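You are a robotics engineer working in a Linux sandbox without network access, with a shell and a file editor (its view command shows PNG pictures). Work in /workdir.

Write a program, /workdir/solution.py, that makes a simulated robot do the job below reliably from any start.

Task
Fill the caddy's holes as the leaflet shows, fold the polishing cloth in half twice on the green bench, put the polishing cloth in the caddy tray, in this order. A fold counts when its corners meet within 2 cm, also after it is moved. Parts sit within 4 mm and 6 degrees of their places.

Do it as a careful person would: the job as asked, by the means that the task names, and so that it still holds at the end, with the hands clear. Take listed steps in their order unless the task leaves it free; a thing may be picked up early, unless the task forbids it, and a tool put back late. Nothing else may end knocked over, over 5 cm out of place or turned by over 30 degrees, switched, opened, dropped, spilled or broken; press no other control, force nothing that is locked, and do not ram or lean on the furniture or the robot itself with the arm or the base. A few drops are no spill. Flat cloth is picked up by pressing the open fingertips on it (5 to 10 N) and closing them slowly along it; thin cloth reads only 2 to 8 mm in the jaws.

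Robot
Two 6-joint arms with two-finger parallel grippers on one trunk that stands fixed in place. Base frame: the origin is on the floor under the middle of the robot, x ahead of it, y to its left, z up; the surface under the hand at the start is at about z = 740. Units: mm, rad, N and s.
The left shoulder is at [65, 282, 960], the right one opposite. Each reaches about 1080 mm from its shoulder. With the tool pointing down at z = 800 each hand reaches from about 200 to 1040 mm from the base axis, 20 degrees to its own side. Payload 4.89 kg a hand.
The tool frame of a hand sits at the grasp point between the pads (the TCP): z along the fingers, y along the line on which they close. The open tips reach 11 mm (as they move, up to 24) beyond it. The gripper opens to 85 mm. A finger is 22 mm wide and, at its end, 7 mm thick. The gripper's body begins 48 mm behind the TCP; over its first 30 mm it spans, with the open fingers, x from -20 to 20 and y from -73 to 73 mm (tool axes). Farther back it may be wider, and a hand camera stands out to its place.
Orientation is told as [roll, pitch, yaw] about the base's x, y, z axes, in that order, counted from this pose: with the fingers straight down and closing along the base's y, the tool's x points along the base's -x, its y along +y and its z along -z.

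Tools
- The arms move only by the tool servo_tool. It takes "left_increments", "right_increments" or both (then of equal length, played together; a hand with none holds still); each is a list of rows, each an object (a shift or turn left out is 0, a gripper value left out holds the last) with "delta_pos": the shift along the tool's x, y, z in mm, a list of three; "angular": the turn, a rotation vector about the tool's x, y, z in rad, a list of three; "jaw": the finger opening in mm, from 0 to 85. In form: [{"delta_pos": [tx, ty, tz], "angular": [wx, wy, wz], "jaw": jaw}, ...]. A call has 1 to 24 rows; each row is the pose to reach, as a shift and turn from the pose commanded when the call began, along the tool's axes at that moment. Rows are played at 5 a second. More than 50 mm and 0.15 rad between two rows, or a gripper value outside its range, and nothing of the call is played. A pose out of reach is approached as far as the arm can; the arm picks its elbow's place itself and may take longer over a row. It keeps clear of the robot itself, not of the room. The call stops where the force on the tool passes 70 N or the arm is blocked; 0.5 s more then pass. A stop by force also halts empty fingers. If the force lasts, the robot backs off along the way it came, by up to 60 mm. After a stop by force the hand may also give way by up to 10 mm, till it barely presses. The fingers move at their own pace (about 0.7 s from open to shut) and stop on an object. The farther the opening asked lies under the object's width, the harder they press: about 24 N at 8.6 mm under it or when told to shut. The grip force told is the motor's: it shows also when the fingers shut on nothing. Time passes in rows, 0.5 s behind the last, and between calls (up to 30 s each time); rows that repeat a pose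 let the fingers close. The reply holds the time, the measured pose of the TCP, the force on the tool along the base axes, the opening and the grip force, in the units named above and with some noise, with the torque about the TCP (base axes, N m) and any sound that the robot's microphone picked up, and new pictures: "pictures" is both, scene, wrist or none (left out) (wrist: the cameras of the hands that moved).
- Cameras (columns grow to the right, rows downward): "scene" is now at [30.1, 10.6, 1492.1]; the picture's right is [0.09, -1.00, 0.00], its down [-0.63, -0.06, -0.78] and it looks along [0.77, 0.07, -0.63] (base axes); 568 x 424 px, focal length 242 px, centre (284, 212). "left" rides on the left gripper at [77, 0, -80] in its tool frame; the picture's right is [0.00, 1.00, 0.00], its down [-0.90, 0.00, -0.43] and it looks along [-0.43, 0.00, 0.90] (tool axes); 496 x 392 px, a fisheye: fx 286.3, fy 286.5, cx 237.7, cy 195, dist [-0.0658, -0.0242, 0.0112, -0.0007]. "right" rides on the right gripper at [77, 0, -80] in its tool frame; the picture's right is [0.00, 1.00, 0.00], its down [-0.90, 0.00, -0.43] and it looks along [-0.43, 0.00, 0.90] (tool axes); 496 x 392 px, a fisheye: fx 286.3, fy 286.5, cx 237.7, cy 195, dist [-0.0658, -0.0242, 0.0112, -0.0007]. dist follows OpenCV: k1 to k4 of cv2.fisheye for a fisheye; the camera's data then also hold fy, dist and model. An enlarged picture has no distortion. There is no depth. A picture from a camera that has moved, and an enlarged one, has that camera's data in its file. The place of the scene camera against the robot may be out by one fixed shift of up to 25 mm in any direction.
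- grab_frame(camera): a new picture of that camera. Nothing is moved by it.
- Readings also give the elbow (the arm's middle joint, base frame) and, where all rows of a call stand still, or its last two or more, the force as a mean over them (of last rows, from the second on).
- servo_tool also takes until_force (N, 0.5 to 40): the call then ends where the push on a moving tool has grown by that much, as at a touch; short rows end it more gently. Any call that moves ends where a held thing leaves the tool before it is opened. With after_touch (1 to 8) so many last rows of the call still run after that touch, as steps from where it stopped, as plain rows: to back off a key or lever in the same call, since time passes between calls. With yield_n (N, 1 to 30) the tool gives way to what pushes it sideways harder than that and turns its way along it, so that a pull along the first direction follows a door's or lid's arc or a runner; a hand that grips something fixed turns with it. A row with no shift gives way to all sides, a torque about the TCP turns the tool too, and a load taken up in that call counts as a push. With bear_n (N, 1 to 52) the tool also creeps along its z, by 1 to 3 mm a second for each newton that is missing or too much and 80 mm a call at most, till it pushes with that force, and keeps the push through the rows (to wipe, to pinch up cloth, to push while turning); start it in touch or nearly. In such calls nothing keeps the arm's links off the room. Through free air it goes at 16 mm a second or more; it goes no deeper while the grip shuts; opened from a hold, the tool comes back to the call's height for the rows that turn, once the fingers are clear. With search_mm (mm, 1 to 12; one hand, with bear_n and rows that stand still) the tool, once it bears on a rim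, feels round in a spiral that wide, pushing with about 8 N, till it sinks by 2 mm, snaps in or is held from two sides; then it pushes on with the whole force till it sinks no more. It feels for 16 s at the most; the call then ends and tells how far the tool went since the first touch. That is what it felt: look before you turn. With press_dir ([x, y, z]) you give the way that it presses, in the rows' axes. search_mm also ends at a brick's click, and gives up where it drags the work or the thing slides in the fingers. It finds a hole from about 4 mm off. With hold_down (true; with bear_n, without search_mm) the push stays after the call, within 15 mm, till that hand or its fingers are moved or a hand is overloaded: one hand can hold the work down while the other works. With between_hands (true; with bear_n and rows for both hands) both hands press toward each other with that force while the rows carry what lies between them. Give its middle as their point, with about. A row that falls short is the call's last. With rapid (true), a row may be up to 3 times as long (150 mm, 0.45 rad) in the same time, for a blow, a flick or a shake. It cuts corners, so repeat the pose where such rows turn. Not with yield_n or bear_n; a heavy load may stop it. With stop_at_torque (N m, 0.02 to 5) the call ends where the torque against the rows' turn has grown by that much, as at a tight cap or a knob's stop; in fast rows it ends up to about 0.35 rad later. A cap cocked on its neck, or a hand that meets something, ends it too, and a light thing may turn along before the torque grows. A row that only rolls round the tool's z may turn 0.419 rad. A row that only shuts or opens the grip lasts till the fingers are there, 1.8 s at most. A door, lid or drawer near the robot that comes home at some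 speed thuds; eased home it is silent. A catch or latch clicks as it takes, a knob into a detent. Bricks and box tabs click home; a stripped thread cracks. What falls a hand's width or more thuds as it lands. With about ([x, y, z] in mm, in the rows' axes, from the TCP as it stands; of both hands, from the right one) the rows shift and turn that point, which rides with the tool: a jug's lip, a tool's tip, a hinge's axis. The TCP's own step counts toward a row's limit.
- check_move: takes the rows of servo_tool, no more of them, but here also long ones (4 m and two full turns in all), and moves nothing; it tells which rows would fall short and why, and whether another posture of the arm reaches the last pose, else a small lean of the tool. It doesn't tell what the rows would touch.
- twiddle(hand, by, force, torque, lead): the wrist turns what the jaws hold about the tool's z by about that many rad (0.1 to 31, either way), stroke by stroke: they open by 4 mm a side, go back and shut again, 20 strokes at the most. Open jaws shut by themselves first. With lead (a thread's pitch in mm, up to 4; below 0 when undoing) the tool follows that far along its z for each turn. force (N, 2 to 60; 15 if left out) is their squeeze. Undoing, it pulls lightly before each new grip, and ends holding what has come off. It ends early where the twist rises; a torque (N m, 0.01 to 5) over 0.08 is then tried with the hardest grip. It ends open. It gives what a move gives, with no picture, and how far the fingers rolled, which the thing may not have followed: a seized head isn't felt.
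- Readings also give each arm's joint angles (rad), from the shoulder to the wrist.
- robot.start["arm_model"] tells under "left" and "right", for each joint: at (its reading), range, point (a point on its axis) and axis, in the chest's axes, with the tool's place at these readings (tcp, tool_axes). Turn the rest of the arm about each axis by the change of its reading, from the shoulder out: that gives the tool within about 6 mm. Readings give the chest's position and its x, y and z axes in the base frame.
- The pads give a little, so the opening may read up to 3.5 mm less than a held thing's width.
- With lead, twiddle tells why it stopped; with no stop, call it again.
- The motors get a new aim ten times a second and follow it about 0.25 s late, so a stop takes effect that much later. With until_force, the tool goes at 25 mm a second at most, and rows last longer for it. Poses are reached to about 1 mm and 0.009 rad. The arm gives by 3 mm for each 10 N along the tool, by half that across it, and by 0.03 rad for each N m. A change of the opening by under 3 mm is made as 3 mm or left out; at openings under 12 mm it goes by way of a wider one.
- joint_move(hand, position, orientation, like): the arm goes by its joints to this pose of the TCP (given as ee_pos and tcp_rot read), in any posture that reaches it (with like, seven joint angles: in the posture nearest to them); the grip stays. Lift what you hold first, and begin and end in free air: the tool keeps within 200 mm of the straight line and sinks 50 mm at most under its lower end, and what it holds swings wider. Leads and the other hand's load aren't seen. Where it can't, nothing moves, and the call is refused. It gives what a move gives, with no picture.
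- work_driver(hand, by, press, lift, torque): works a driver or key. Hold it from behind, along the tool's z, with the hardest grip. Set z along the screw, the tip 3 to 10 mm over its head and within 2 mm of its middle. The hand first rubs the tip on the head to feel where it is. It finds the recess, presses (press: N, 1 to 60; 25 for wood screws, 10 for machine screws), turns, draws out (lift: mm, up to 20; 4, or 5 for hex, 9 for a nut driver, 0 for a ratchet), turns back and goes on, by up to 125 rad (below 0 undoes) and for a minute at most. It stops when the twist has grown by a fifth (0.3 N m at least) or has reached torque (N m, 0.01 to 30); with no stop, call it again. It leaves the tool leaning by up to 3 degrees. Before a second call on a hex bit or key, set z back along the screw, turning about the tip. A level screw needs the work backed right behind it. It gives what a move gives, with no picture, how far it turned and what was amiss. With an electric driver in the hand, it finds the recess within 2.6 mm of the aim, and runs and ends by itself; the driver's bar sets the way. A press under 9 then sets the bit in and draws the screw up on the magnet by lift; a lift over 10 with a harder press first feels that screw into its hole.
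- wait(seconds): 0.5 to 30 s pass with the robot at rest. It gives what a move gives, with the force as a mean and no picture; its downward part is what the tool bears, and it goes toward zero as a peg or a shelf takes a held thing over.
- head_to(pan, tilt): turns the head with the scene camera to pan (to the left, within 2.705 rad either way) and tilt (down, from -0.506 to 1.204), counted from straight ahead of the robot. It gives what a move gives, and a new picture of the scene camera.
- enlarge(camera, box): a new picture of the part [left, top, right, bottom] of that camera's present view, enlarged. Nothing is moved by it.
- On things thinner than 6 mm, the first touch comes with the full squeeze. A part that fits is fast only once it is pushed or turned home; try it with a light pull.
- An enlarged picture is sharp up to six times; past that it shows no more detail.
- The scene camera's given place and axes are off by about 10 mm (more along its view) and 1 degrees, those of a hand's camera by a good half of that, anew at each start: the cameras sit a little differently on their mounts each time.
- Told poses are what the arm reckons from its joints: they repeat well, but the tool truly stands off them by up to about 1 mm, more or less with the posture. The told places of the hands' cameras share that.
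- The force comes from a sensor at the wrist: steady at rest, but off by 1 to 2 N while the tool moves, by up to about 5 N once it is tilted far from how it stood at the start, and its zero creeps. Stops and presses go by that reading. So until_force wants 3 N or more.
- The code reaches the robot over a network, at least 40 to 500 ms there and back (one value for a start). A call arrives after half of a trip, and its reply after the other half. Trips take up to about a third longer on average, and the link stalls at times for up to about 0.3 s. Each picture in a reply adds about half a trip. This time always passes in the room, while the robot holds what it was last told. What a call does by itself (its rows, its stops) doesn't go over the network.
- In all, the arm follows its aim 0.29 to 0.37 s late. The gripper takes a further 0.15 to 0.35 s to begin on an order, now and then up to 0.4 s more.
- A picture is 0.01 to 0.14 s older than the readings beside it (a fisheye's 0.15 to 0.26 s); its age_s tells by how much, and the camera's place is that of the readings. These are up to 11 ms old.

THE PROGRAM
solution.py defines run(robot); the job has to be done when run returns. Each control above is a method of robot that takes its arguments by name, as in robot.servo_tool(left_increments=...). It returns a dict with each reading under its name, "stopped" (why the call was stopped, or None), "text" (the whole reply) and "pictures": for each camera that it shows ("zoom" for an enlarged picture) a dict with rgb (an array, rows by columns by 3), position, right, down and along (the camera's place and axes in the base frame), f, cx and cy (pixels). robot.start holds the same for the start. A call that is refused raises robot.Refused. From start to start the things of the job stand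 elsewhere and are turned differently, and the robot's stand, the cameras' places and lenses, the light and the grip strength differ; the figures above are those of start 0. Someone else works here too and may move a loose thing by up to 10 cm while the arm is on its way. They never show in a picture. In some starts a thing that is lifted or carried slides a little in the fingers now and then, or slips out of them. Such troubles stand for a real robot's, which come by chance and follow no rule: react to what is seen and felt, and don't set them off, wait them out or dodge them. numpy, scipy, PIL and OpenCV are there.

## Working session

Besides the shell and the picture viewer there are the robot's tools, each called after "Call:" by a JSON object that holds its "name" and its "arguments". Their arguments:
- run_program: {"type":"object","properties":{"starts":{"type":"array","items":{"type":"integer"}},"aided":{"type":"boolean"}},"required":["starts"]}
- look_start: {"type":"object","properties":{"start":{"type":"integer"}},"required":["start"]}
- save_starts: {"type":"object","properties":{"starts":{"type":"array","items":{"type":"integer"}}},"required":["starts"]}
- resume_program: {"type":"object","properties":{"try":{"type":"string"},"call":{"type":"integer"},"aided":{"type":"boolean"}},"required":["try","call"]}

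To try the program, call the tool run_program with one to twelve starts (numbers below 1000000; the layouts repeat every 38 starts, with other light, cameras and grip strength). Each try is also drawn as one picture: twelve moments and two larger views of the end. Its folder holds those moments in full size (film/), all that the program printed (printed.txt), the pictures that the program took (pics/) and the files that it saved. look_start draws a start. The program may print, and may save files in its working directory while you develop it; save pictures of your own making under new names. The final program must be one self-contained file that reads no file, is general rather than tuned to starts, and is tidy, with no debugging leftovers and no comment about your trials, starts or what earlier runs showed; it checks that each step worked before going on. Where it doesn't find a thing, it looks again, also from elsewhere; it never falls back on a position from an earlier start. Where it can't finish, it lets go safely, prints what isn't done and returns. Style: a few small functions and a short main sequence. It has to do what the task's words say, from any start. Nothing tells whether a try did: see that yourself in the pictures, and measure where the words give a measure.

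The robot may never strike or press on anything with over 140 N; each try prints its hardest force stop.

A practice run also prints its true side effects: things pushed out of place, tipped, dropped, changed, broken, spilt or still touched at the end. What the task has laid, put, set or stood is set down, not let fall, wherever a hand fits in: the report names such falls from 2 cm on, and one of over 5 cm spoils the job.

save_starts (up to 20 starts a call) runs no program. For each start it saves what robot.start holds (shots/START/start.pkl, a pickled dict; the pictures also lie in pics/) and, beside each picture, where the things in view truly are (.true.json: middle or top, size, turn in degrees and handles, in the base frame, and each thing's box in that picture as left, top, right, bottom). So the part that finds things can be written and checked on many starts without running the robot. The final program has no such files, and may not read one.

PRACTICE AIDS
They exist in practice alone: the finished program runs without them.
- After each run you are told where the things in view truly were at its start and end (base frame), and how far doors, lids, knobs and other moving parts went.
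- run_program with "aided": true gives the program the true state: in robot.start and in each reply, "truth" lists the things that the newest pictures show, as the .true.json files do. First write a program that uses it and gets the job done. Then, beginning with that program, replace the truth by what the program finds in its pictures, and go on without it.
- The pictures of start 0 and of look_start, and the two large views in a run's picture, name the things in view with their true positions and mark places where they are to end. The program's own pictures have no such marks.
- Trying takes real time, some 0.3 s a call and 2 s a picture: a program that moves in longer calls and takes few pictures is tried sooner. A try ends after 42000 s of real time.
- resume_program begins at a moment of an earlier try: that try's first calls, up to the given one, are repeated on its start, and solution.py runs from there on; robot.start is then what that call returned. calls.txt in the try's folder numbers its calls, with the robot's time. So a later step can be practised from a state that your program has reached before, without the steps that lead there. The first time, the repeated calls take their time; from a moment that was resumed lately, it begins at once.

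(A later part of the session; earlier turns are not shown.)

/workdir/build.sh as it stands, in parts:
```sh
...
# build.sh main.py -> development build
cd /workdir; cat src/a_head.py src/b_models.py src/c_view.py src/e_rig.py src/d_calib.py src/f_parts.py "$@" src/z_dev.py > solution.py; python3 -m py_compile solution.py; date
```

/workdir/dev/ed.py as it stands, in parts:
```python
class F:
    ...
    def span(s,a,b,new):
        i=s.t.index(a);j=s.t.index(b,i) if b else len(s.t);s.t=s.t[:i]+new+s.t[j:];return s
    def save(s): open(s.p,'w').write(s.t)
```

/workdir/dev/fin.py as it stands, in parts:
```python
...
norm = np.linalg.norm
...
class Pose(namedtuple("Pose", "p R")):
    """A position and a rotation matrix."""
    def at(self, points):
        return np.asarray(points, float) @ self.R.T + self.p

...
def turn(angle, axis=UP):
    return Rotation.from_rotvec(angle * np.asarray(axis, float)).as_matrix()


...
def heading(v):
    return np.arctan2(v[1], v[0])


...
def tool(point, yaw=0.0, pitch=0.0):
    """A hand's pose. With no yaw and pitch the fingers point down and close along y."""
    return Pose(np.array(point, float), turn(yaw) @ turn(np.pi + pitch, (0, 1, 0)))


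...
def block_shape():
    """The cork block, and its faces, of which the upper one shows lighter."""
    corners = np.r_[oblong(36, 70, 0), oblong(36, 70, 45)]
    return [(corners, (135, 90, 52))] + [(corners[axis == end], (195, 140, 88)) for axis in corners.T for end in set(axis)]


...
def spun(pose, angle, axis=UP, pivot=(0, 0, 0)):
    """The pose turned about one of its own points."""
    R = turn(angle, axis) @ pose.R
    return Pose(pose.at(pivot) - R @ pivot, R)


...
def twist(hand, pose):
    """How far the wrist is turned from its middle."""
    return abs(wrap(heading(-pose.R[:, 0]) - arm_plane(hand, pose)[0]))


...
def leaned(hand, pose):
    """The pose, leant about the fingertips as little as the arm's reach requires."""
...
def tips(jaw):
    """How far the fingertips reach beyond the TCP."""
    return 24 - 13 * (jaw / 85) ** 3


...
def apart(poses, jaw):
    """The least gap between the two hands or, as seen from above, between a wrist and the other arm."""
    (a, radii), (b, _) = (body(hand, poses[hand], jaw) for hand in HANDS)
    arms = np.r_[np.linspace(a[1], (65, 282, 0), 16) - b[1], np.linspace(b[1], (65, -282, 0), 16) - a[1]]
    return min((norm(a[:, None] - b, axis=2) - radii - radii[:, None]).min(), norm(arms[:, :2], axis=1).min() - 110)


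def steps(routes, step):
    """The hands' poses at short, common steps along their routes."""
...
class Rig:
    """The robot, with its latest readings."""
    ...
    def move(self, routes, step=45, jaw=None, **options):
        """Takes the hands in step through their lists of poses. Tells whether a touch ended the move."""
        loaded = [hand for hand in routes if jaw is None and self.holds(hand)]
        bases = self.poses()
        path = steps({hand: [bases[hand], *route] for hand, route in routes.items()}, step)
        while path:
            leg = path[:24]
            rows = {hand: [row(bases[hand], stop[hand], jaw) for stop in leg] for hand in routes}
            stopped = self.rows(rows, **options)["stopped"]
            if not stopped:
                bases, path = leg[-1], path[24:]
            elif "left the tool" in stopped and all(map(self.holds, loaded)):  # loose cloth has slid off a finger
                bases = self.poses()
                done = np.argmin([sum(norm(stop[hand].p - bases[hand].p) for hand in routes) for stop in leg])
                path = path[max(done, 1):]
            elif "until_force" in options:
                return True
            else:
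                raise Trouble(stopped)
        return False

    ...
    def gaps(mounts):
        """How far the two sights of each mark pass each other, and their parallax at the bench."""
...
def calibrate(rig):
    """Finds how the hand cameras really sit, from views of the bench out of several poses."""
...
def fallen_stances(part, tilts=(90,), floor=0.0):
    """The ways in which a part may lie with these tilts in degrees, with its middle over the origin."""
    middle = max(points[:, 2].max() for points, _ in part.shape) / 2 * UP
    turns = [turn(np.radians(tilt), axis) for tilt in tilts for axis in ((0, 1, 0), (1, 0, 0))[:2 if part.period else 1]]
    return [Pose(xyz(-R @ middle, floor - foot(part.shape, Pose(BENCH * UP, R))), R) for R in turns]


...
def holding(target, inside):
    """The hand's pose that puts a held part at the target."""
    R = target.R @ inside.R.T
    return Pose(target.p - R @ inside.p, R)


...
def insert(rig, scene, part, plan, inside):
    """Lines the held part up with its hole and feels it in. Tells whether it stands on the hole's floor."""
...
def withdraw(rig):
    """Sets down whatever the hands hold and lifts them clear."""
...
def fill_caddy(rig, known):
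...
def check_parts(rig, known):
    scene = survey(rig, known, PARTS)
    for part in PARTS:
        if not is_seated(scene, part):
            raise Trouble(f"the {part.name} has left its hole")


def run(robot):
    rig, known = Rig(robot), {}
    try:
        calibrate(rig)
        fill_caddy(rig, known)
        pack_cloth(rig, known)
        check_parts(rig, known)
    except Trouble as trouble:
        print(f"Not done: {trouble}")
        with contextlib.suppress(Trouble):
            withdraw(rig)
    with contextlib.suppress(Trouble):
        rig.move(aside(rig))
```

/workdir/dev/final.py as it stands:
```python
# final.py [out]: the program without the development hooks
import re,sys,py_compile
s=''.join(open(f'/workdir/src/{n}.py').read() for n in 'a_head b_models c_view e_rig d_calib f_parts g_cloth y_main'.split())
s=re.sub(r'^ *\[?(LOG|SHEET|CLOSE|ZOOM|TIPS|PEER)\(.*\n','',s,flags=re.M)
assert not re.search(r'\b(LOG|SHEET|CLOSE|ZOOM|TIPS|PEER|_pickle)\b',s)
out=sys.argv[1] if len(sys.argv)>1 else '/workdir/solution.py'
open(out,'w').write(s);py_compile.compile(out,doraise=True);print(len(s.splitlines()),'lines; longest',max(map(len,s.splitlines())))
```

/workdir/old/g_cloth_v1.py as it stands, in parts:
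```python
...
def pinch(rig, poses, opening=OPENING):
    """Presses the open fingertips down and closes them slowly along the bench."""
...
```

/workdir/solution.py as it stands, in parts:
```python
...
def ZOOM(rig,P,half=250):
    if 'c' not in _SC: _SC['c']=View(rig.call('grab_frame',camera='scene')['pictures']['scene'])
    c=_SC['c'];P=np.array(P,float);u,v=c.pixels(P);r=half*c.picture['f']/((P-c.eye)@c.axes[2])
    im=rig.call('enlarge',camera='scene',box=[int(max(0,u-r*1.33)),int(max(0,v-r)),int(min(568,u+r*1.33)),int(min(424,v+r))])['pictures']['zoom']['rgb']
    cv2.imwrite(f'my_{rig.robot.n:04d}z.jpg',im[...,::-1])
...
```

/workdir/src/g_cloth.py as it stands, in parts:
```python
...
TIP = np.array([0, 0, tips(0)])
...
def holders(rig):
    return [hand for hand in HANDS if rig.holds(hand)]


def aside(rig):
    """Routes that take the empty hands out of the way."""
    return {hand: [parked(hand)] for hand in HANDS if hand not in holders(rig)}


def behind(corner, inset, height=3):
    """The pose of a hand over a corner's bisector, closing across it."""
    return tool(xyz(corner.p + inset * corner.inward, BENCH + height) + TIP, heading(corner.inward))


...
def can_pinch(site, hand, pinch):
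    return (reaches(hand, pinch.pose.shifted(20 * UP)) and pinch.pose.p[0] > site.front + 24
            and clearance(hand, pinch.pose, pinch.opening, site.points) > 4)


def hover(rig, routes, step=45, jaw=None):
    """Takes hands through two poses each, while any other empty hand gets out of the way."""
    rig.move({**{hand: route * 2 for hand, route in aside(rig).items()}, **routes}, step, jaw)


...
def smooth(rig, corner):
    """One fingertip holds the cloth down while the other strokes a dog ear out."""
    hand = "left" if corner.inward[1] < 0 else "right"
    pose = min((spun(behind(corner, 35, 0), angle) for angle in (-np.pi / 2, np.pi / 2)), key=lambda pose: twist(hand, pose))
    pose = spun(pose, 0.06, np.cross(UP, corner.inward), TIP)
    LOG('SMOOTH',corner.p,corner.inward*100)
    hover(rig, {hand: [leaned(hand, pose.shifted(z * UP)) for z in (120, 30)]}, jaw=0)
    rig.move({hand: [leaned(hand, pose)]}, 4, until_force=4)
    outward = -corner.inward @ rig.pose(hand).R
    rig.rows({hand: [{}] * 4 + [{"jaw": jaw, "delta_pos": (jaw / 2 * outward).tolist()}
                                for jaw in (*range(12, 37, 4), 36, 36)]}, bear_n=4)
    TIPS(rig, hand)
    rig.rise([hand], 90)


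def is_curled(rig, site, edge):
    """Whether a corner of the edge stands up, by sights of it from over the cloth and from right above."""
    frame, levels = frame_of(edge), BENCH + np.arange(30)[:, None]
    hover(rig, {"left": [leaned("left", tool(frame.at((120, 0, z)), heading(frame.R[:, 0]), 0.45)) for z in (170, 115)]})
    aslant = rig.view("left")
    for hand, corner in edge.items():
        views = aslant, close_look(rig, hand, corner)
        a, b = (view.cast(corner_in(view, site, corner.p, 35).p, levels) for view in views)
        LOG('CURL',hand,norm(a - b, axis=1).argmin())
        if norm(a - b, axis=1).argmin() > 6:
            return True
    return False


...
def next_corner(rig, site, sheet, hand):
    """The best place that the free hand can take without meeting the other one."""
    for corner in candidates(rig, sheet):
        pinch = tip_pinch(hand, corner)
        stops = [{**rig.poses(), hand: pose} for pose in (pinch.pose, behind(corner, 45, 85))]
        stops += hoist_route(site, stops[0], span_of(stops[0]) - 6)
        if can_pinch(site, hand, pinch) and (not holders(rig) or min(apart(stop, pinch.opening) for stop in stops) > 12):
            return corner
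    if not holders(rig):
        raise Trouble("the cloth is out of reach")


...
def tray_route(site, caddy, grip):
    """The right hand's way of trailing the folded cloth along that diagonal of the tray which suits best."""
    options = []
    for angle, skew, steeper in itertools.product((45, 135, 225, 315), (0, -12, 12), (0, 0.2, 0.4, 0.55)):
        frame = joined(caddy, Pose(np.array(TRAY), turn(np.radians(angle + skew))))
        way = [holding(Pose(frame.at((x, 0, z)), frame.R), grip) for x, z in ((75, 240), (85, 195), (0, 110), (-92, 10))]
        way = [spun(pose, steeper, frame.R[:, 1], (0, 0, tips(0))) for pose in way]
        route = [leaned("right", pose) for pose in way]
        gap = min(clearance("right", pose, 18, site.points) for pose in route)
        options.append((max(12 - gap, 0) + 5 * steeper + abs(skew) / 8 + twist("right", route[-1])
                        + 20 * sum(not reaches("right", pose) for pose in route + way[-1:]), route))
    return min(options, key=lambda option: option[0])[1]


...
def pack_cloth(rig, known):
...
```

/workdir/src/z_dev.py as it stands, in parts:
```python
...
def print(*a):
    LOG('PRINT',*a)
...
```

View /workdir/view/a.png

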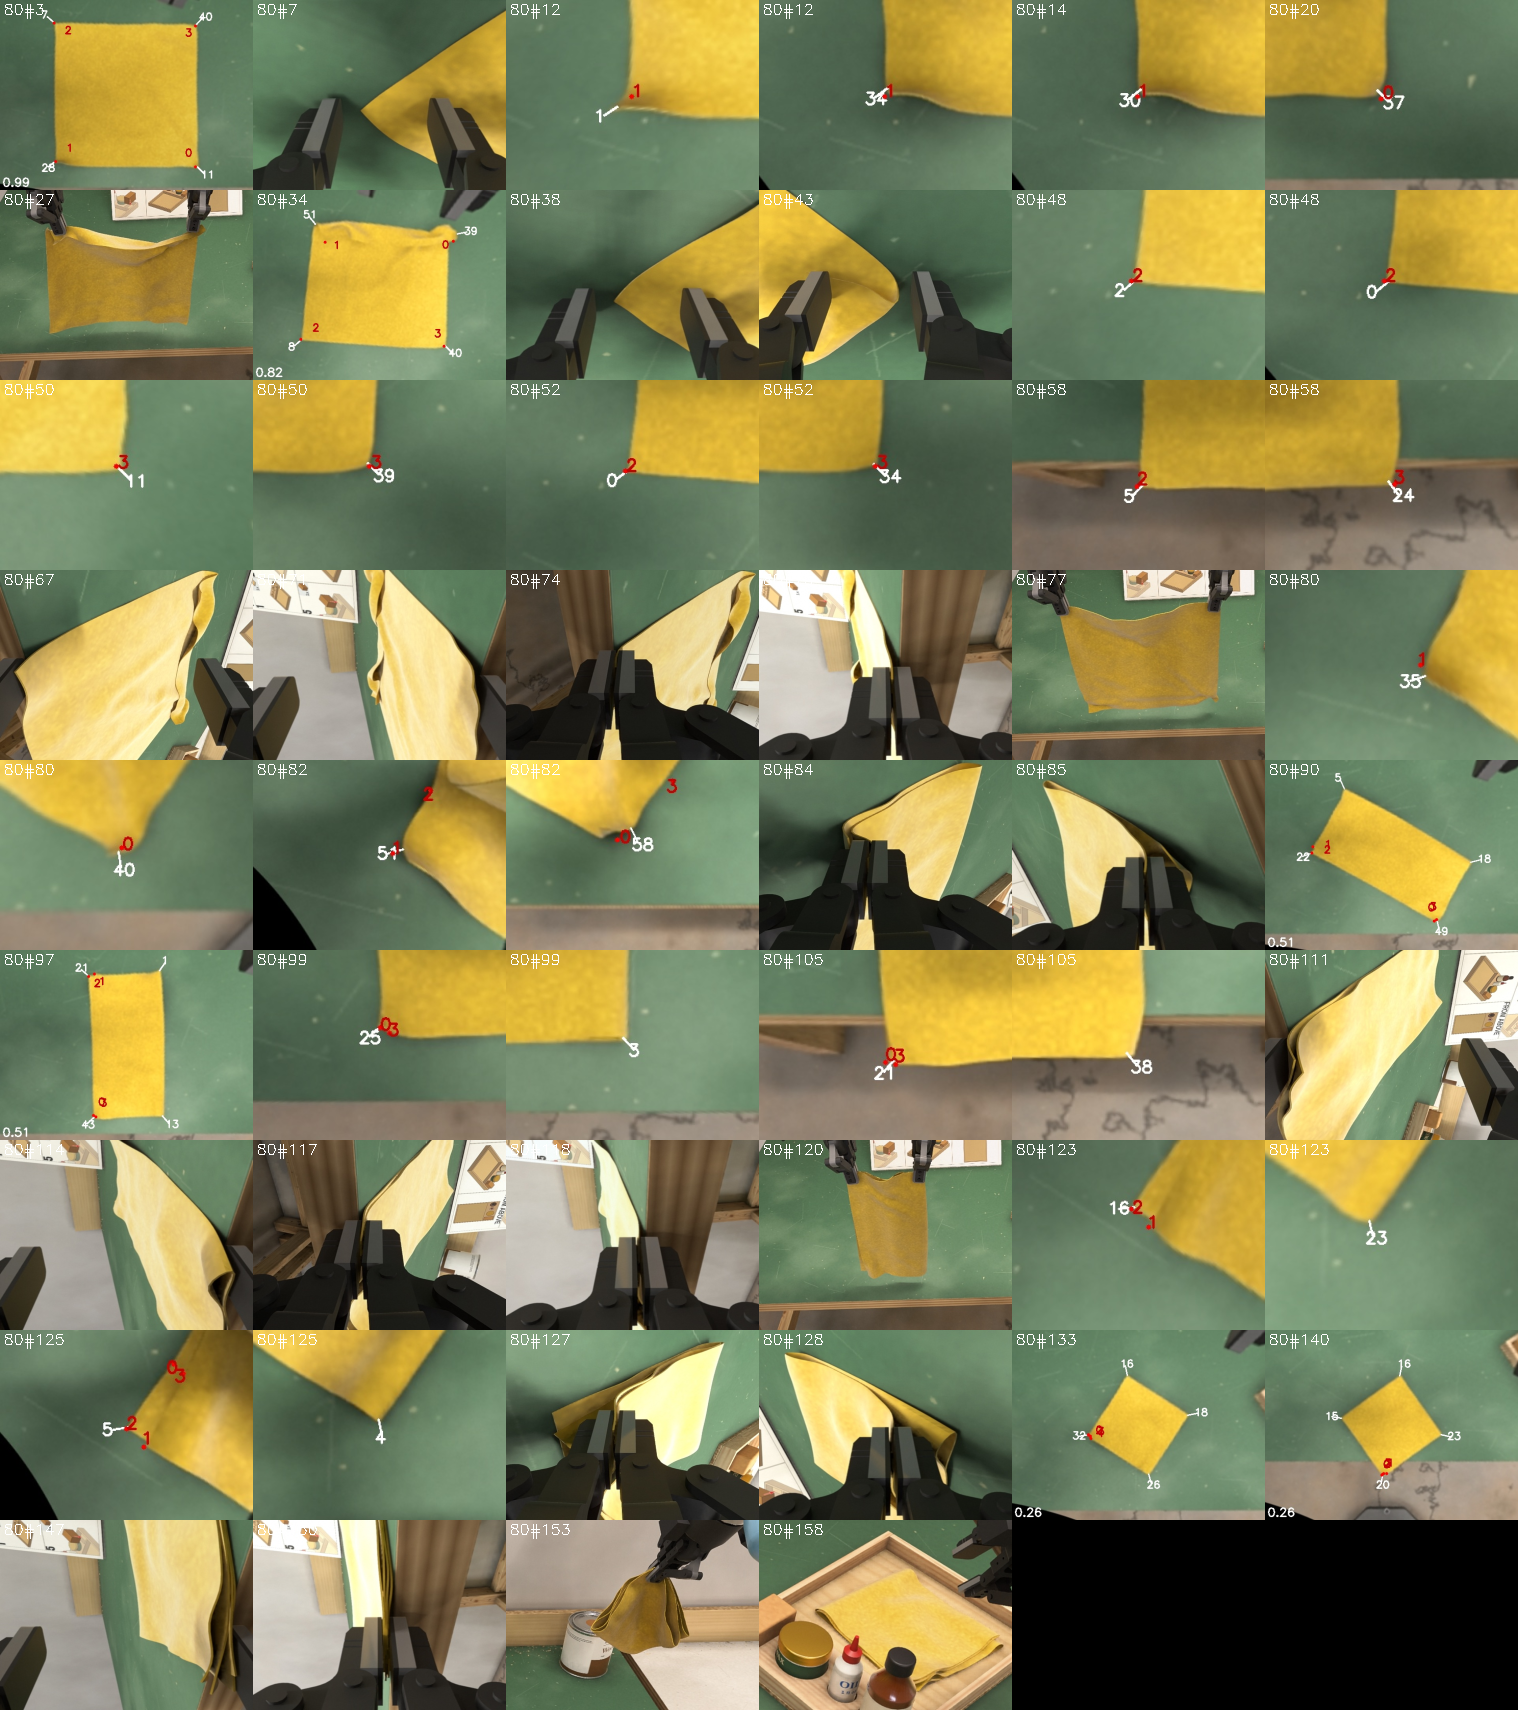

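```bash
cd /workdir && python3 dev/final.py && cp solution.py old/final_1.py && awk 'length>120{print FILENAME": "FNR": "length}' solution.py
```

```text
1492 lines; longest 125
solution.py: 107: 123
solution.py: 558: 121
solution.py: 1277: 125
solution.py: 1290: 121
solution.py: 1320: 121
solution.py: 1411: 121
```

Call:
{"name": "run_program", "arguments": {"starts": [127,128,129,130,131,132,133,134,135,136]}}

```text
start 127: the program ran to its end; ended at 787 s after 288 calls; force stops 0; side effects: none; picture: runs/104_start127/film.png
truly, at the start (base frame, mm): polishing caddy middle [748.0, -189.0, 754.0], turned 132.0 degrees; shellac bottle middle [877.0, 179.0, 798.0], turned 40.0 degrees; oil dropper middle [965.0, 218.0, 791.0], turned 133.0 degrees; beeswax jar middle [703.0, 410.0, 767.0], turned 91.0 degrees; cork block middle [895.0, 268.0, 762.0], turned -11.0 degrees; polishing cloth middle [619.0, 186.0, 755.0], its own corners [[584.0, 304.0, 741.0], [661.0, 225.0, 742.0], [622.0, 45.0, 741.0], [608.0, 105.0, 762.0]], 24% lying open; green bench top [878.0, -20.0, 740.0], turned -90.0 degrees; caddy tray top [777.0, -163.0, 746.0], turned 132.0 degrees; leaflet middle [1051.0, -122.0, 873.0], turned -91.0 degrees
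truly, at the end (base frame, mm): polishing caddy middle [747.0, -189.0, 754.0], turned 132.0 degrees; shellac bottle middle [720.0, -321.0, 804.0], turned -9.0 degrees; oil dropper middle [686.0, -284.0, 797.0], turned 85.0 degrees; beeswax jar middle [649.0, -243.0, 773.0], turned 43.0 degrees; cork block middle [611.0, -199.0, 768.0], turned -48.0 degrees; polishing cloth middle [769.0, -166.0, 749.0], its own corners [[784.0, -69.0, 753.0], [782.0, -76.0, 754.0], [779.0, -70.0, 754.0], [786.0, -72.0, 753.0]], 27% lying open; green bench top [878.0, -20.0, 740.0], turned -90.0 degrees; caddy tray top [777.0, -163.0, 746.0], turned 132.0 degrees

start 128: the program ran to its end; ended at 967 s after 332 calls; force stops 0; side effects: none; picture: runs/104_start128/film.png
truly, at the start (base frame, mm): polishing caddy middle [823.0, -288.0, 754.0], turned -126.0 degrees; shellac bottle middle [844.0, 43.0, 798.0], turned -90.0 degrees; oil dropper middle [746.0, -7.0, 791.0], turned 153.0 degrees; beeswax jar middle [842.0, 176.0, 767.0], turned -139.0 degrees; cork block middle [944.0, 367.0, 762.0], turned -63.0 degrees; polishing cloth middle [716.0, 276.0, 757.0], its own corners [[722.0, 374.0, 741.0], [770.0, 291.0, 742.0], [653.0, 176.0, 741.0], [668.0, 196.0, 757.0]], 20% lying open; green bench top [928.0, 80.0, 740.0], turned -90.0 degrees; caddy tray top [791.0, -265.0, 746.0], turned -126.0 degrees
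truly, at the end (base frame, mm): polishing caddy middle [823.0, -288.0, 754.0], turned -126.0 degrees; shellac bottle middle [957.0, -288.0, 804.0], turned -111.0 degrees; oil dropper middle [929.0, -326.0, 797.0], turned 175.0 degrees; beeswax jar middle [896.0, -372.0, 773.0], turned -162.0 degrees; cork block middle [861.0, -418.0, 768.0], turned 54.0 degrees; polishing cloth middle [788.0, -268.0, 749.0], its own corners [[777.0, -172.0, 751.0], [777.0, -178.0, 753.0], [781.0, -168.0, 751.0], [773.0, -173.0, 751.0]], 27% lying open; green bench top [928.0, 80.0, 740.0], turned -90.0 degrees; caddy tray top [791.0, -265.0, 746.0], turned -126.0 degrees
Trying again: stopped in row 14 (right hand): the held thing left the tool; the commanded pose is now the measured one

start 129: the program ran to its end; ended at 690 s after 268 calls; force stops 0; side effects: none; picture: runs/104_start129/film.png
truly, at the start (base frame, mm): polishing caddy middle [806.0, -352.0, 754.0], turned 70.0 degrees; shellac bottle middle [911.0, 206.0, 798.0], turned -69.0 degrees; oil dropper middle [751.0, -8.0, 791.0], turned -144.0 degrees; beeswax jar middle [822.0, 262.0, 767.0], turned 44.0 degrees; cork block middle [835.0, 400.0, 762.0], turned -22.0 degrees; polishing cloth middle [645.0, 188.0, 758.0], its own corners [[625.0, 279.0, 741.0], [702.0, 223.0, 742.0], [613.0, 92.0, 741.0], [574.0, 132.0, 709.0]], 23% lying open; green bench top [928.0, -70.0, 740.0], turned -90.0 degrees; caddy tray top [843.0, -365.0, 746.0], turned 70.0 degrees
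truly, at the end (base frame, mm): polishing caddy middle [806.0, -352.0, 754.0], turned 70.0 degrees; shellac bottle middle [677.0, -390.0, 804.0], turned -119.0 degrees; oil dropper middle [693.0, -346.0, 797.0], turned -103.0 degrees; beeswax jar middle [712.0, -293.0, 773.0], turned -20.0 degrees; cork block middle [731.0, -238.0, 768.0], turned 71.0 degrees; polishing cloth middle [841.0, -363.0, 749.0], its own corners [[933.0, -325.0, 753.0], [920.0, -332.0, 754.0], [931.0, -323.0, 755.0], [933.0, -326.0, 755.0]], 26% lying open; green bench top [928.0, -70.0, 740.0], turned -90.0 degrees; caddy tray top [843.0, -365.0, 746.0], turned 70.0 degrees

start 130: the program ran to its end; ended at 888 s after 334 calls; force stops 0; side effects: none; picture: runs/104_start130/film.png
truly, at the start (base frame, mm): polishing caddy middle [789.0, -385.0, 754.0], turned -110.0 degrees; shellac bottle middle [847.0, -80.0, 798.0], turned -2.0 degrees; oil dropper middle [783.0, -180.0, 791.0], turned 67.0 degrees; beeswax jar middle [990.0, 134.0, 767.0], turned 23.0 degrees; cork block middle [843.0, 169.0, 762.0], turned 100.0 degrees; polishing cloth middle [741.0, 147.0, 758.0], its own corners [[694.0, 250.0, 741.0], [788.0, 184.0, 743.0], [724.0, 36.0, 751.0], [709.0, 41.0, 741.0]], 28% lying open; caddy tray top [752.0, -372.0, 746.0], turned -110.0 degrees
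truly, at the end (base frame, mm): polishing caddy middle [788.0, -385.0, 754.0], turned -110.0 degrees; shellac bottle middle [917.0, -348.0, 804.0], turned -17.0 degrees; oil dropper middle [900.0, -394.0, 797.0], turned 106.0 degrees; beeswax jar middle [880.0, -446.0, 773.0], turned 37.0 degrees; cork block middle [861.0, -500.0, 768.0], turned 70.0 degrees; polishing cloth middle [747.0, -373.0, 749.0], its own corners [[712.0, -281.0, 747.0], [716.0, -281.0, 755.0], [712.0, -283.0, 757.0], [721.0, -291.0, 755.0]], 27% lying open; green bench top [928.0, -70.0, 740.0], turned -90.0 degrees; caddy tray top [752.0, -371.0, 746.0], turned -110.0 degrees
Trying again: the robot refused: row 1 steps farther than a row can; nothing moved
Trying again: the beeswax jar is not in the jaws
Trying again: stopped in row 5 (right hand): the held thing left the tool; the commanded pose is now the measured one
Trying again: the cork block has slipped from the jaws
Trying again: stopped in row 5 (right hand): the held thing left the tool; the commanded pose is now the measured one

start 131: the program ran to its end; ended at 821 s after 321 calls; force stops 0; side effects: none; picture: runs/104_start131/film.png
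truly, at the start (base frame, mm): polishing caddy middle [784.0, -255.0, 754.0], turned 89.0 degrees; shellac bottle middle [850.0, -33.0, 798.0], turned -73.0 degrees; oil dropper middle [979.0, 49.0, 791.0], turned 31.0 degrees; beeswax jar middle [792.0, 148.0, 767.0], turned -33.0 degrees; cork block middle [908.0, 193.0, 762.0], turned -3.0 degrees; polishing cloth middle [689.0, 327.0, 761.0], its own corners [[635.0, 410.0, 741.0], [724.0, 376.0, 741.0], [654.0, 218.0, 741.0], [708.0, 222.0, 769.0]], 19% lying open; green bench top [928.0, 80.0, 740.0], turned -90.0 degrees; caddy tray top [822.0, -256.0, 746.0], turned 89.0 degrees
truly, at the end (base frame, mm): polishing caddy middle [784.0, -255.0, 754.0], turned 89.0 degrees; shellac bottle middle [674.0, -330.0, 804.0], turned -90.0 degrees; oil dropper middle [674.0, -283.0, 797.0], turned 74.0 degrees; beeswax jar middle [675.0, -227.0, 773.0], turned -64.0 degrees; cork block middle [677.0, -169.0, 768.0], turned -91.0 degrees; polishing cloth middle [815.0, -256.0, 750.0], its own corners [[889.0, -191.0, 752.0], [887.0, -189.0, 753.0], [886.0, -198.0, 755.0], [887.0, -196.0, 752.0]], 26% lying open; green bench top [928.0, 80.0, 740.0], turned -90.0 degrees; caddy tray top [823.0, -256.0, 746.0], turned 89.0 degrees

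start 132: the program ran to its end; ended at 633 s after 273 calls; force stops 0; side effects: none; picture: runs/104_start132/film.png
truly, at the start (base frame, mm): polishing caddy middle [825.0, -229.0, 754.0], turned -11.0 degrees; shellac bottle middle [635.0, -62.0, 798.0], turned -150.0 degrees; oil dropper middle [773.0, 85.0, 791.0], turned 130.0 degrees; beeswax jar middle [878.0, 44.0, 767.0], turned 39.0 degrees; cork block middle [876.0, 253.0, 762.0], turned -138.0 degrees; polishing cloth middle [649.0, 223.0, 760.0], its own corners [[610.0, 324.0, 741.0], [693.0, 234.0, 741.0], [606.0, 121.0, 741.0], [632.0, 142.0, 764.0]], 17% lying open; green bench top [878.0, 30.0, 740.0], turned -90.0 degrees; caddy tray top [817.0, -267.0, 746.0], turned -11.0 degrees
truly, at the end (base frame, mm): polishing caddy middle [825.0, -229.0, 754.0], turned -11.0 degrees; shellac bottle middle [767.0, -107.0, 804.0], turned -145.0 degrees; oil dropper middle [814.0, -116.0, 797.0], turned 104.0 degrees; beeswax jar middle [867.0, -126.0, 773.0], turned 28.0 degrees; cork block middle [927.0, -137.0, 768.0], turned 170.0 degrees; polishing cloth middle [812.0, -270.0, 749.0], its own corners [[759.0, -187.0, 747.0], [761.0, -188.0, 748.0], [759.0, -188.0, 755.0], [767.0, -194.0, 755.0]], 26% lying open; green bench top [878.0, 30.0, 740.0], turned -90.0 degrees; caddy tray top [817.0, -267.0, 746.0], turned -11.0 degrees
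Trying again: the beeswax jar is not where it was

start 133: the program ran to its end; ended at 671 s after 267 calls; force stops 0; side effects: none; picture: runs/104_start133/film.png
truly, at the start (base frame, mm): polishing caddy middle [856.0, -468.0, 754.0], turned 162.0 degrees; shellac bottle middle [897.0, 289.0, 798.0], turned -90.0 degrees; oil dropper middle [708.0, -181.0, 791.0], turned 84.0 degrees; beeswax jar middle [822.0, -176.0, 767.0], turned -60.0 degrees; cork block middle [853.0, 125.0, 762.0], turned 152.0 degrees; polishing cloth middle [678.0, 43.0, 760.0], its own corners [[641.0, 135.0, 741.0], [720.0, 71.0, 741.0], [660.0, -72.0, 741.0], [735.0, -23.0, 758.0]], 18% lying open; green bench top [928.0, -120.0, 740.0], turned -90.0 degrees; caddy tray top [867.0, -431.0, 746.0], turned 162.0 degrees
truly, at the end (base frame, mm): polishing caddy middle [856.0, -468.0, 754.0], turned 162.0 degrees; shellac bottle middle [898.0, -595.0, 804.0], turned -138.0 degrees; oil dropper middle [853.0, -581.0, 797.0], turned 51.0 degrees; beeswax jar middle [800.0, -564.0, 773.0], turned -92.0 degrees; cork block middle [743.0, -547.0, 768.0], turned 163.0 degrees; polishing cloth middle [867.0, -432.0, 749.0], its own corners [[824.0, -341.0, 747.0], [831.0, -352.0, 753.0], [821.0, -344.0, 751.0], [825.0, -342.0, 752.0]], 26% lying open; green bench top [928.0, -120.0, 740.0], turned -90.0 degrees; caddy tray top [867.0, -431.0, 746.0], turned 162.0 degrees

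start 134: the program ran to its end; ended at 820 s after 306 calls; force stops 0; side effects: none; picture: runs/104_start134/film.png
truly, at the start (base frame, mm): polishing caddy middle [799.0, -206.0, 754.0], turned 52.0 degrees; shellac bottle middle [908.0, 217.0, 798.0], turned -162.0 degrees; oil dropper middle [1005.0, 275.0, 791.0], turned 15.0 degrees; beeswax jar middle [920.0, 126.0, 767.0], turned -31.0 degrees; cork block middle [813.0, 424.0, 762.0], turned 0.0 degrees; polishing cloth middle [670.0, 174.0, 755.0], its own corners [[632.0, 269.0, 741.0], [715.0, 208.0, 742.0], [642.0, 58.0, 741.0], [657.0, 91.0, 755.0]], 22% lying open; green bench top [928.0, -20.0, 740.0], turned -90.0 degrees; caddy tray top [830.0, -230.0, 746.0], turned 52.0 degrees
truly, at the end (base frame, mm): polishing caddy middle [800.0, -206.0, 754.0], turned 52.0 degrees; shellac bottle middle [666.0, -203.0, 804.0], turned 160.0 degrees; oil dropper middle [696.0, -164.0, 797.0], turned -114.0 degrees; beeswax jar middle [728.0, -121.0, 773.0], turned -8.0 degrees; cork block middle [766.0, -74.0, 768.0], turned 52.0 degrees; polishing cloth middle [834.0, -235.0, 749.0], its own corners [[736.0, -244.0, 753.0], [745.0, -244.0, 756.0], [732.0, -241.0, 747.0], [733.0, -243.0, 750.0]], 26% lying open; green bench top [928.0, -20.0, 740.0], turned -90.0 degrees; caddy tray top [830.0, -231.0, 746.0], turned 52.0 degrees

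start 135: the program ran to its end; ended at 766 s after 271 calls; force stops 0; side effects: none; picture: runs/104_start135/film.png
truly, at the start (base frame, mm): polishing caddy middle [769.0, -308.0, 754.0], turned -95.0 degrees; shellac bottle middle [805.0, 68.0, 798.0], turned -69.0 degrees; oil dropper middle [849.0, 181.0, 791.0], turned -175.0 degrees; beeswax jar middle [917.0, -8.0, 767.0], turned 75.0 degrees; cork block middle [824.0, 323.0, 762.0], turned 154.0 degrees; polishing cloth middle [681.0, 205.0, 758.0], its own corners [[645.0, 290.0, 741.0], [729.0, 226.0, 741.0], [635.0, 100.0, 745.0], [657.0, 126.0, 741.0]], 20% lying open; green bench top [928.0, -70.0, 740.0], turned -90.0 degrees; caddy tray top [730.0, -304.0, 746.0], turned -95.0 degrees
truly, at the end (base frame, mm): polishing caddy middle [769.0, -308.0, 754.0], turned -95.0 degrees; shellac bottle middle [884.0, -237.0, 804.0], turned -89.0 degrees; oil dropper middle [879.0, -285.0, 797.0], turned -135.0 degrees; beeswax jar middle [874.0, -341.0, 773.0], turned 100.0 degrees; cork block middle [871.0, -399.0, 768.0], turned 85.0 degrees; polishing cloth middle [733.0, -307.0, 749.0], its own corners [[672.0, -230.0, 751.0], [671.0, -233.0, 747.0], [669.0, -232.0, 749.0], [673.0, -231.0, 750.0]], 26% lying open; green bench top [928.0, -70.0, 740.0], turned -90.0 degrees; caddy tray top [730.0, -304.0, 746.0], turned -95.0 degrees

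start 136: the program ran to its end; ended at 910 s after 366 calls; force stops 0; side effects: none; picture: runs/104_start136/film.png
truly, at the start (base frame, mm): polishing caddy middle [786.0, -357.0, 754.0], turned -43.0 degrees; shellac bottle middle [729.0, -122.0, 798.0], turned -142.0 degrees; oil dropper middle [790.0, 190.0, 791.0], turned -135.0 degrees; beeswax jar middle [923.0, -102.0, 767.0], turned -3.0 degrees; cork block middle [732.0, 316.0, 762.0], turned -10.0 degrees; polishing cloth middle [617.0, 166.0, 757.0], its own corners [[575.0, 263.0, 741.0], [660.0, 206.0, 741.0], [585.0, 37.0, 741.0], [644.0, 93.0, 757.0]], 21% lying open; green bench top [878.0, -20.0, 740.0], turned -90.0 degrees; caddy tray top [759.0, -385.0, 746.0], turned -43.0 degrees
truly, at the end (base frame, mm): polishing caddy middle [786.0, -357.0, 754.0], turned -43.0 degrees; shellac bottle middle [803.0, -224.0, 804.0], turned -155.0 degrees; oil dropper middle [837.0, -256.0, 797.0], turned -73.0 degrees; beeswax jar middle [877.0, -294.0, 773.0], turned -31.0 degrees; cork block middle [921.0, -335.0, 768.0], turned -42.0 degrees; polishing cloth middle [755.0, -392.0, 750.0], its own corners [[747.0, -297.0, 748.0], [763.0, -306.0, 748.0], [752.0, -295.0, 753.0], [761.0, -289.0, 748.0]], 27% lying open; green bench top [878.0, -20.0, 740.0], turned -90.0 degrees; caddy tray top [759.0, -385.0, 746.0], turned -43.0 degrees
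Trying again: stopped in row 5 (right hand): the held thing left the tool; the commanded pose is now the measured one
Trying again: the cork block is not in the jaws
```

```bash
cd /workdir; ls runs/104_start127 | head -20; cat > dev/gaps.py <<'EOF'
# gaps.py: corner gaps from pasted lists
import sys,ast,numpy as np
for l in sys.stdin:
    n,c=l.split(None,1);C=np.array(ast.literal_eval(c),float);d=C[:,None]-C
    print(n,'3D %.1f  2D %.1f'%(np.linalg.norm(d,axis=2).max(),np.linalg.norm(d[...,:2],axis=2).max()),' neighbours 3D',[round(float(np.linalg.norm(d[i,(i+1)%4]))) for i in range(4)])
EOF
python3 dev/gaps.py <<'EOF'
127 [[784.0, -69.0, 753.0], [782.0, -76.0, 754.0], [779.0, -70.0, 754.0], [786.0, -72.0, 753.0]]
128 [[777.0, -172.0, 751.0], [777.0, -178.0, 753.0], [781.0, -168.0, 751.0], [773.0, -173.0, 751.0]]
129 [[933.0, -325.0, 753.0], [920.0, -332.0, 754.0], [931.0, -323.0, 755.0], [933.0, -326.0, 755.0]]
130 [[712.0, -281.0, 747.0], [716.0, -281.0, 755.0], [712.0, -283.0, 757.0], [721.0, -291.0, 755.0]]
131 [[889.0, -191.0, 752.0], [887.0, -189.0, 753.0], [886.0, -198.0, 755.0], [887.0, -196.0, 752.0]]
132 [[759.0, -187.0, 747.0], [761.0, -188.0, 748.0], [759.0, -188.0, 755.0], [767.0, -194.0, 755.0]]
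133 [[824.0, -341.0, 747.0], [831.0, -352.0, 753.0], [821.0, -344.0, 751.0], [825.0, -342.0, 752.0]]
134 [[736.0, -244.0, 753.0], [745.0, -244.0, 756.0], [732.0, -241.0, 747.0], [733.0, -243.0, 750.0]]
135 [[672.0, -230.0, 751.0], [671.0, -233.0, 747.0], [669.0, -232.0, 749.0], [673.0, -231.0, 750.0]]
136 [[747.0, -297.0, 748.0], [763.0, -306.0, 748.0], [752.0, -295.0, 753.0], [761.0, -289.0, 748.0]]
EOF
head -30 runs/104_start130/calls.txt | cut -c1-200; cat runs/104_start130/printed.txt
```

```text
calls.txt
film
film.png
pics
printed.txt
solution.py
127 3D 7.3  2D 7.3  neighbours 3D [7, 7, 7, 4]
128 3D 11.0  2D 10.8  neighbours 3D [6, 11, 9, 4]
129 3D 14.8  2D 14.8  neighbours 3D [15, 14, 4, 2]
130 3D 15.7  2D 13.5  neighbours 3D [9, 5, 12, 16]
131 3D 9.3  2D 9.1  neighbours 3D [3, 9, 4, 5]
132 3D 13.3  2D 10.6  neighbours 3D [2, 7, 10, 13]
133 3D 14.4  2D 13.0  neighbours 3D [14, 13, 5, 5]
134 3D 16.1  2D 13.3  neighbours 3D [9, 16, 4, 4]
135 3D 5.1  2D 4.1  neighbours 3D [5, 3, 4, 2]
136 3D 18.4  2D 18.4  neighbours 3D [18, 16, 12, 16]
1 2.7 s servo_tool
2 4.8 s servo_tool
3 8.2 s servo_tool
4 9.4 s servo_tool
5 13.4 s servo_tool
6 14.6 s servo_tool
7 18.6 s servo_tool
8 19.8 s servo_tool
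9 23.9 s servo_tool
10 25.1 s servo_tool
11 32.0 s servo_tool
12 33.2 s servo_tool
13 57.2 s servo_tool
14 59.3 s servo_tool
15 61.4 s servo_tool
16 62.5 s servo_tool
17 66.4 s servo_tool
18 67.6 s servo_tool
19 69.2 s servo_tool
20 72.2 s servo_tool
21 74.0 s servo_tool
22 76.8 s servo_tool
23 78.0 s servo_tool
24 80.9 s servo_tool
25 83.1 s servo_tool
26 87.5 s servo_tool
27 91.3 s servo_tool
28 94.3 s servo_tool
29 96.3 s servo_tool
30 100.0 s servo_tool
Trying again: the robot refused: row 1 steps farther than a row can; nothing moved
Trying again: the beeswax jar is not in the jaws
Trying again: stopped in row 5 (right hand): the held thing left the tool; the commanded pose is now the measured one
Trying again: the cork block has slipped from the jaws
Trying again: stopped in row 5 (right hand): the held thing left the tool; the commanded pose is now the measured one
```

View /workdir/runs/104_start130/film.png

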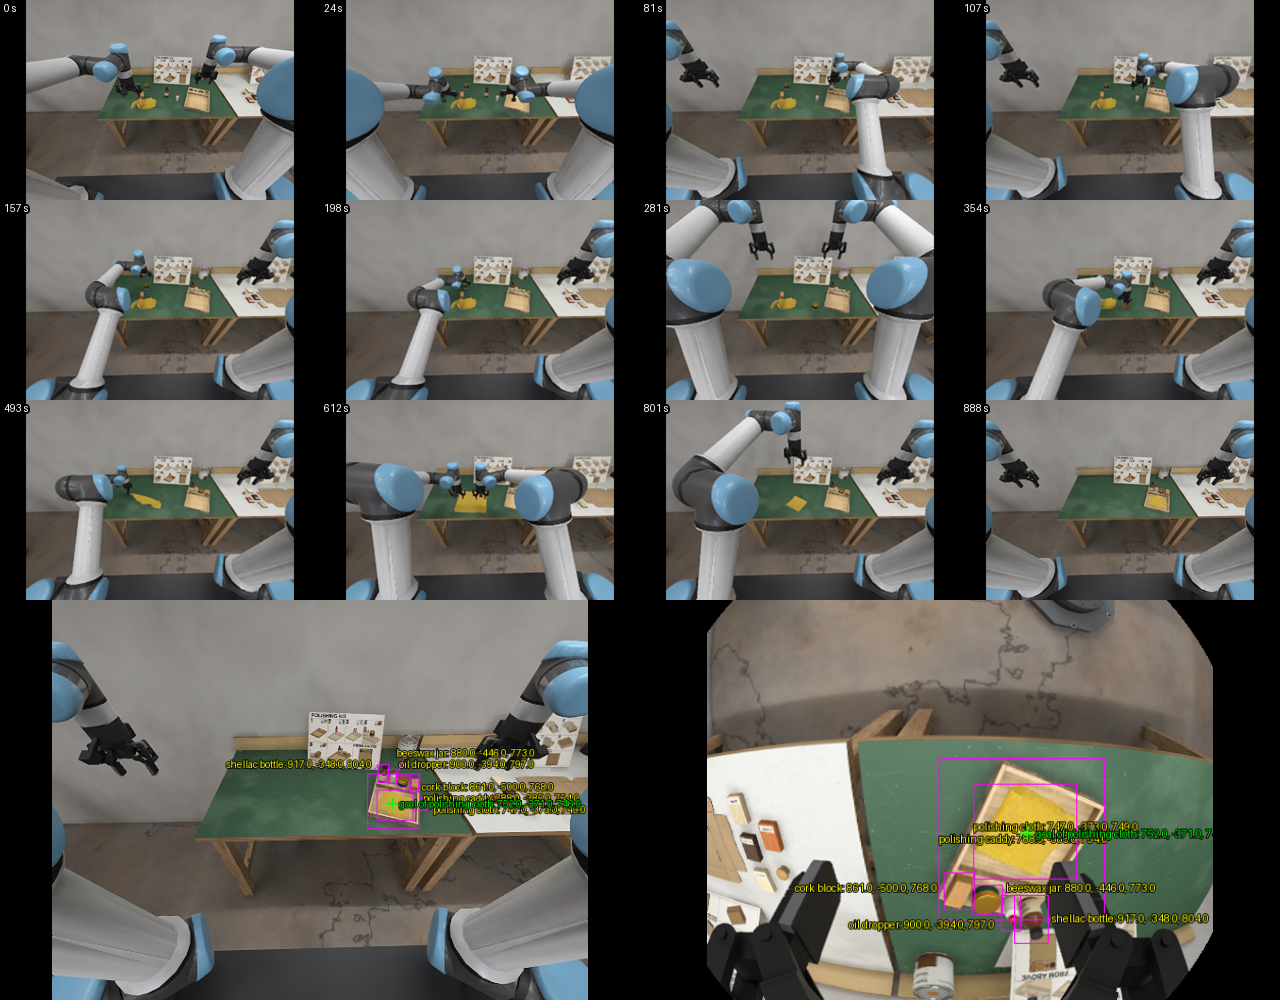

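```bash
cd /workdir && grep -n -i -v "servo_tool$" runs/104_start130/calls.txt | head; sed -n 55,110p runs/104_start130/calls.txt | awk '{printf "%s:%s ", $1,$2}'; echo; ls runs/104_start130/pics | grep png | head -70 | tr '\n' ' '; ls runs/104_start130/film
cat > dev/rep.py <<'EOF'
# rep.py < lines "start cx cy yaw  x y (shellac) x y (oil) x y (jar) x y yaw (block)": seat errors
import sys,numpy as np
for l in sys.stdin:
    n,cx,cy,a,*r=map(float,l.split());t=np.radians(a);R=np.array([[np.cos(t),-np.sin(t)],[np.sin(t),np.cos(t)]])
    P=(np.reshape(r[:8],(4,2))-(cx,cy))@R
    print(int(n),np.linalg.norm(P-[(-79,108.5),(-31,108.5),(24,108.5),(83,108.5)],axis=1).round(1),(r[8]-a+90)%180-90)
EOF
python3 dev/rep.py <<'EOF'
127 747 -189 132 720 -321 686 -284 649 -243 611 -199 -48
128 823 -288 -126 957 -288 929 -326 896 -372 861 -418 54
129 806 -352 70 677 -390 693 -346 712 -293 731 -238 71
130 788 -385 -110 917 -348 900 -394 880 -446 861 -500 70
131 784 -255 89 674 -330 674 -283 675 -227 677 -169 -91
132 825 -229 -11 767 -107 814 -116 867 -126 927 -137 170
133 856 -468 162 898 -595 853 -581 800 -564 743 -547 163
134 800 -206 52 666 -203 696 -164 728 -121 766 -74 52
135 769 -308 -95 884 -237 879 -285 874 -341 871 -399 85
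136 786 -357 -43 803 -224 837 -256 877 -294 921 -335 -42
EOF
```

```text
246:246 628.7 s check_move
247:247 629.1 s check_move
284:284 734.0 s check_move
315:315 828.0 s check_move
55:164.3 56:165.5 57:166.9 58:169.7 59:171.3 60:172.4 61:174.4 62:176.0 63:177.4 64:178.6 65:181.6 66:182.8 67:187.4 68:188.6 69:190.6 70:191.8 71:195.6 72:196.8 73:198.3 74:200.8 75:202.4 76:206.0 77:208.7 78:211.1 79:213.1 80:216.8 81:218.9 82:223.4 83:224.6 84:226.7 85:227.9 86:231.7 87:232.9 88:234.3 89:236.7 90:238.1 91:239.3 92:241.3 93:243.3 94:246.2 95:247.4 96:252.5 97:253.7 98:255.7 99:256.9 100:260.7 101:261.9 102:263.3 103:266.0 104:268.4 105:270.1 106:271.5 107:272.7 108:274.3 109:275.5 110:279.0 
000_left.png 000_right.png 000_scene.png 002_left.png 002_right.png 005_left.png 005_right.png 008_left.png 008_right.png 011_left.png 011_right.png 014_left.png 014_right.png 017_left.png 017_right.png 020_right.png 022_right.png 025_right.png 032_right.png 044_left.png 044_right.png 047_right.png 049_right.png 052_right.png 058_right.png 069_left.png 069_right.png 071_left.png 074_left.png 076_left.png 089_left.png 089_right.png 092_left.png 094_left.png 096_left.png 107_left.png 107_right.png 110_right.png 112_right.png 114_right.png 123_left.png 123_right.png 126_right.png 128_right.png 130_right.png 141_left.png 141_right.png 144_right.png 146_right.png 148_right.png 154_right.png 163_left.png 163_right.png 166_left.png 168_left.png 170_left.png 182_left.png 182_right.png 185_right.png 187_right.png 189_right.png 199_left.png 199_right.png 201_right.png 203_right.png 205_right.png 211_right.png 220_left.png 220_right.png 222_left.png 00_0s.png
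01_24s.png
02_81s.png
03_107s.png
04_157s.png
05_198s.png
06_281s.png
07_354s.png
08_493s.png
09_612s.png
10_801s.png
11_888s.png
127 [1.  1.3 1.5 0.9] 0.0
128 [0.3 0.7 1.1 1.4] 0.0
129 [0.9 2.  0.7 1.8] 1.0
130 [0.1 1.2 2.2 0.6] 0.0
131 [2.1 1.5 2.3 1.1] 0.0
132 [1.2 1.4 2.5 1.3] 1.0
133 [0.7 1.1 0.4 1.6] 1.0
134 [1.6 0.7 1.5 0.4] 0.0
135 [1.8 1.8 1.1 1.6] 0.0
136 [0.8 0.6 0.5 0.8] 1.0
```

```bash
cd /workdir && cat > /tmp/e.py <<'EOF'
import sys;sys.path.insert(0,'dev');from ed import F
f=F('e_rig.py')
f.rep('''                path = path[max(done, 1):]
''','''                rest = path[done + 1:] or path[-1:]
                path = steps({hand: [bases[hand]] + [stop[hand] for stop in rest] for hand in routes}, step)
''')
f.save()
f=F('y_main.py')
f.span("def run(robot):",None,'''def run(robot):
    rig, known = Rig(robot), {}
    undone = "filling the caddy, folding the cloth and putting it in the tray"
    try:
        calibrate(rig)
        fill_caddy(rig, known)
        undone = "folding the cloth and putting it in the tray"
        pack_cloth(rig, known)
        undone = "filling the caddy"
        check_parts(rig, known)
    except Trouble as trouble:
        print(f"Not done: {undone} ({trouble})")
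        with contextlib.suppress(Trouble):
            withdraw(rig)
    with contextlib.suppress(Trouble):
        rig.move(aside(rig))
''')
f.save()
f=F('b_models.py')
f.rep('''    return [(corners, (135, 90, 52))] + [(corners[axis == end], (195, 140, 88)) for axis in corners.T for end in set(axis)]''','''    faces = [corners[axis == end] for axis in corners.T for end in set(axis)]
    return [(corners, (135, 90, 52))] + [(face, (195, 140, 88)) for face in faces]''')
f.save()
f=F('g_cloth.py')
f.rep('''    pose = min((spun(behind(corner, 35, 0), angle) for angle in (-np.pi / 2, np.pi / 2)), key=lambda pose: twist(hand, pose))
    pose = spun(pose, 0.06,''','''    poses = [spun(behind(corner, 35, 0), angle) for angle in (-np.pi / 2, np.pi / 2)]
    pose = spun(min(poses, key=lambda pose: twist(hand, pose)), 0.06,''')
f.rep('''    hover(rig, {"left": [leaned("left", tool(frame.at((120, 0, z)), heading(frame.R[:, 0]), 0.45)) for z in (170, 115)]})
''','''    yaw = heading(frame.R[:, 0])
    hover(rig, {"left": [leaned("left", tool(frame.at((120, 0, z)), yaw, 0.45)) for z in (170, 115)]})
''')
f.rep('''        if can_pinch(site, hand, pinch) and (not holders(rig) or min(apart(stop, pinch.opening) for stop in stops) > 12):
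''','''        clear = not holders(rig) or all(apart(stop, pinch.opening) > 12 for stop in stops)
        if clear and can_pinch(site, hand, pinch):
''')
f.rep('''        way = [holding(Pose(frame.at((x, 0, z)), frame.R), grip) for x, z in ((75, 240), (85, 195), (0, 110), (-92, 10))]
        way = [spun(pose, steeper, frame.R[:, 1], (0, 0, tips(0))) for pose in way]
''','''        way = [spun(holding(Pose(frame.at((x, 0, z)), frame.R), grip), steeper, frame.R[:, 1], TIP)
               for x, z in ((75, 240), (85, 195), (0, 110), (-92, 10))]
''')
f.save()
f=F('f_parts.py')
f.rep('''    turns = [turn(np.radians(tilt), axis) for tilt in tilts for axis in ((0, 1, 0), (1, 0, 0))[:2 if part.period else 1]]
''','''    axes = [(0, 1, 0), (1, 0, 0)] if part.period else [(0, 1, 0)]
    turns = [turn(np.radians(tilt), axis) for tilt in tilts for axis in axes]
''')
f.save()
open('src/z_light.py','w').write('''def ZOOM(*a): pass
def TIPS(*a): pass
''')
EOF
python3 /tmp/e.py; python3 dev/final.py dev/fin.py; ./build.sh src/g_cloth.py src/y_main.py; cat src/z_light.py >> solution.py
```

```text
1500 lines; longest 118
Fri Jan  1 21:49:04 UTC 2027
```

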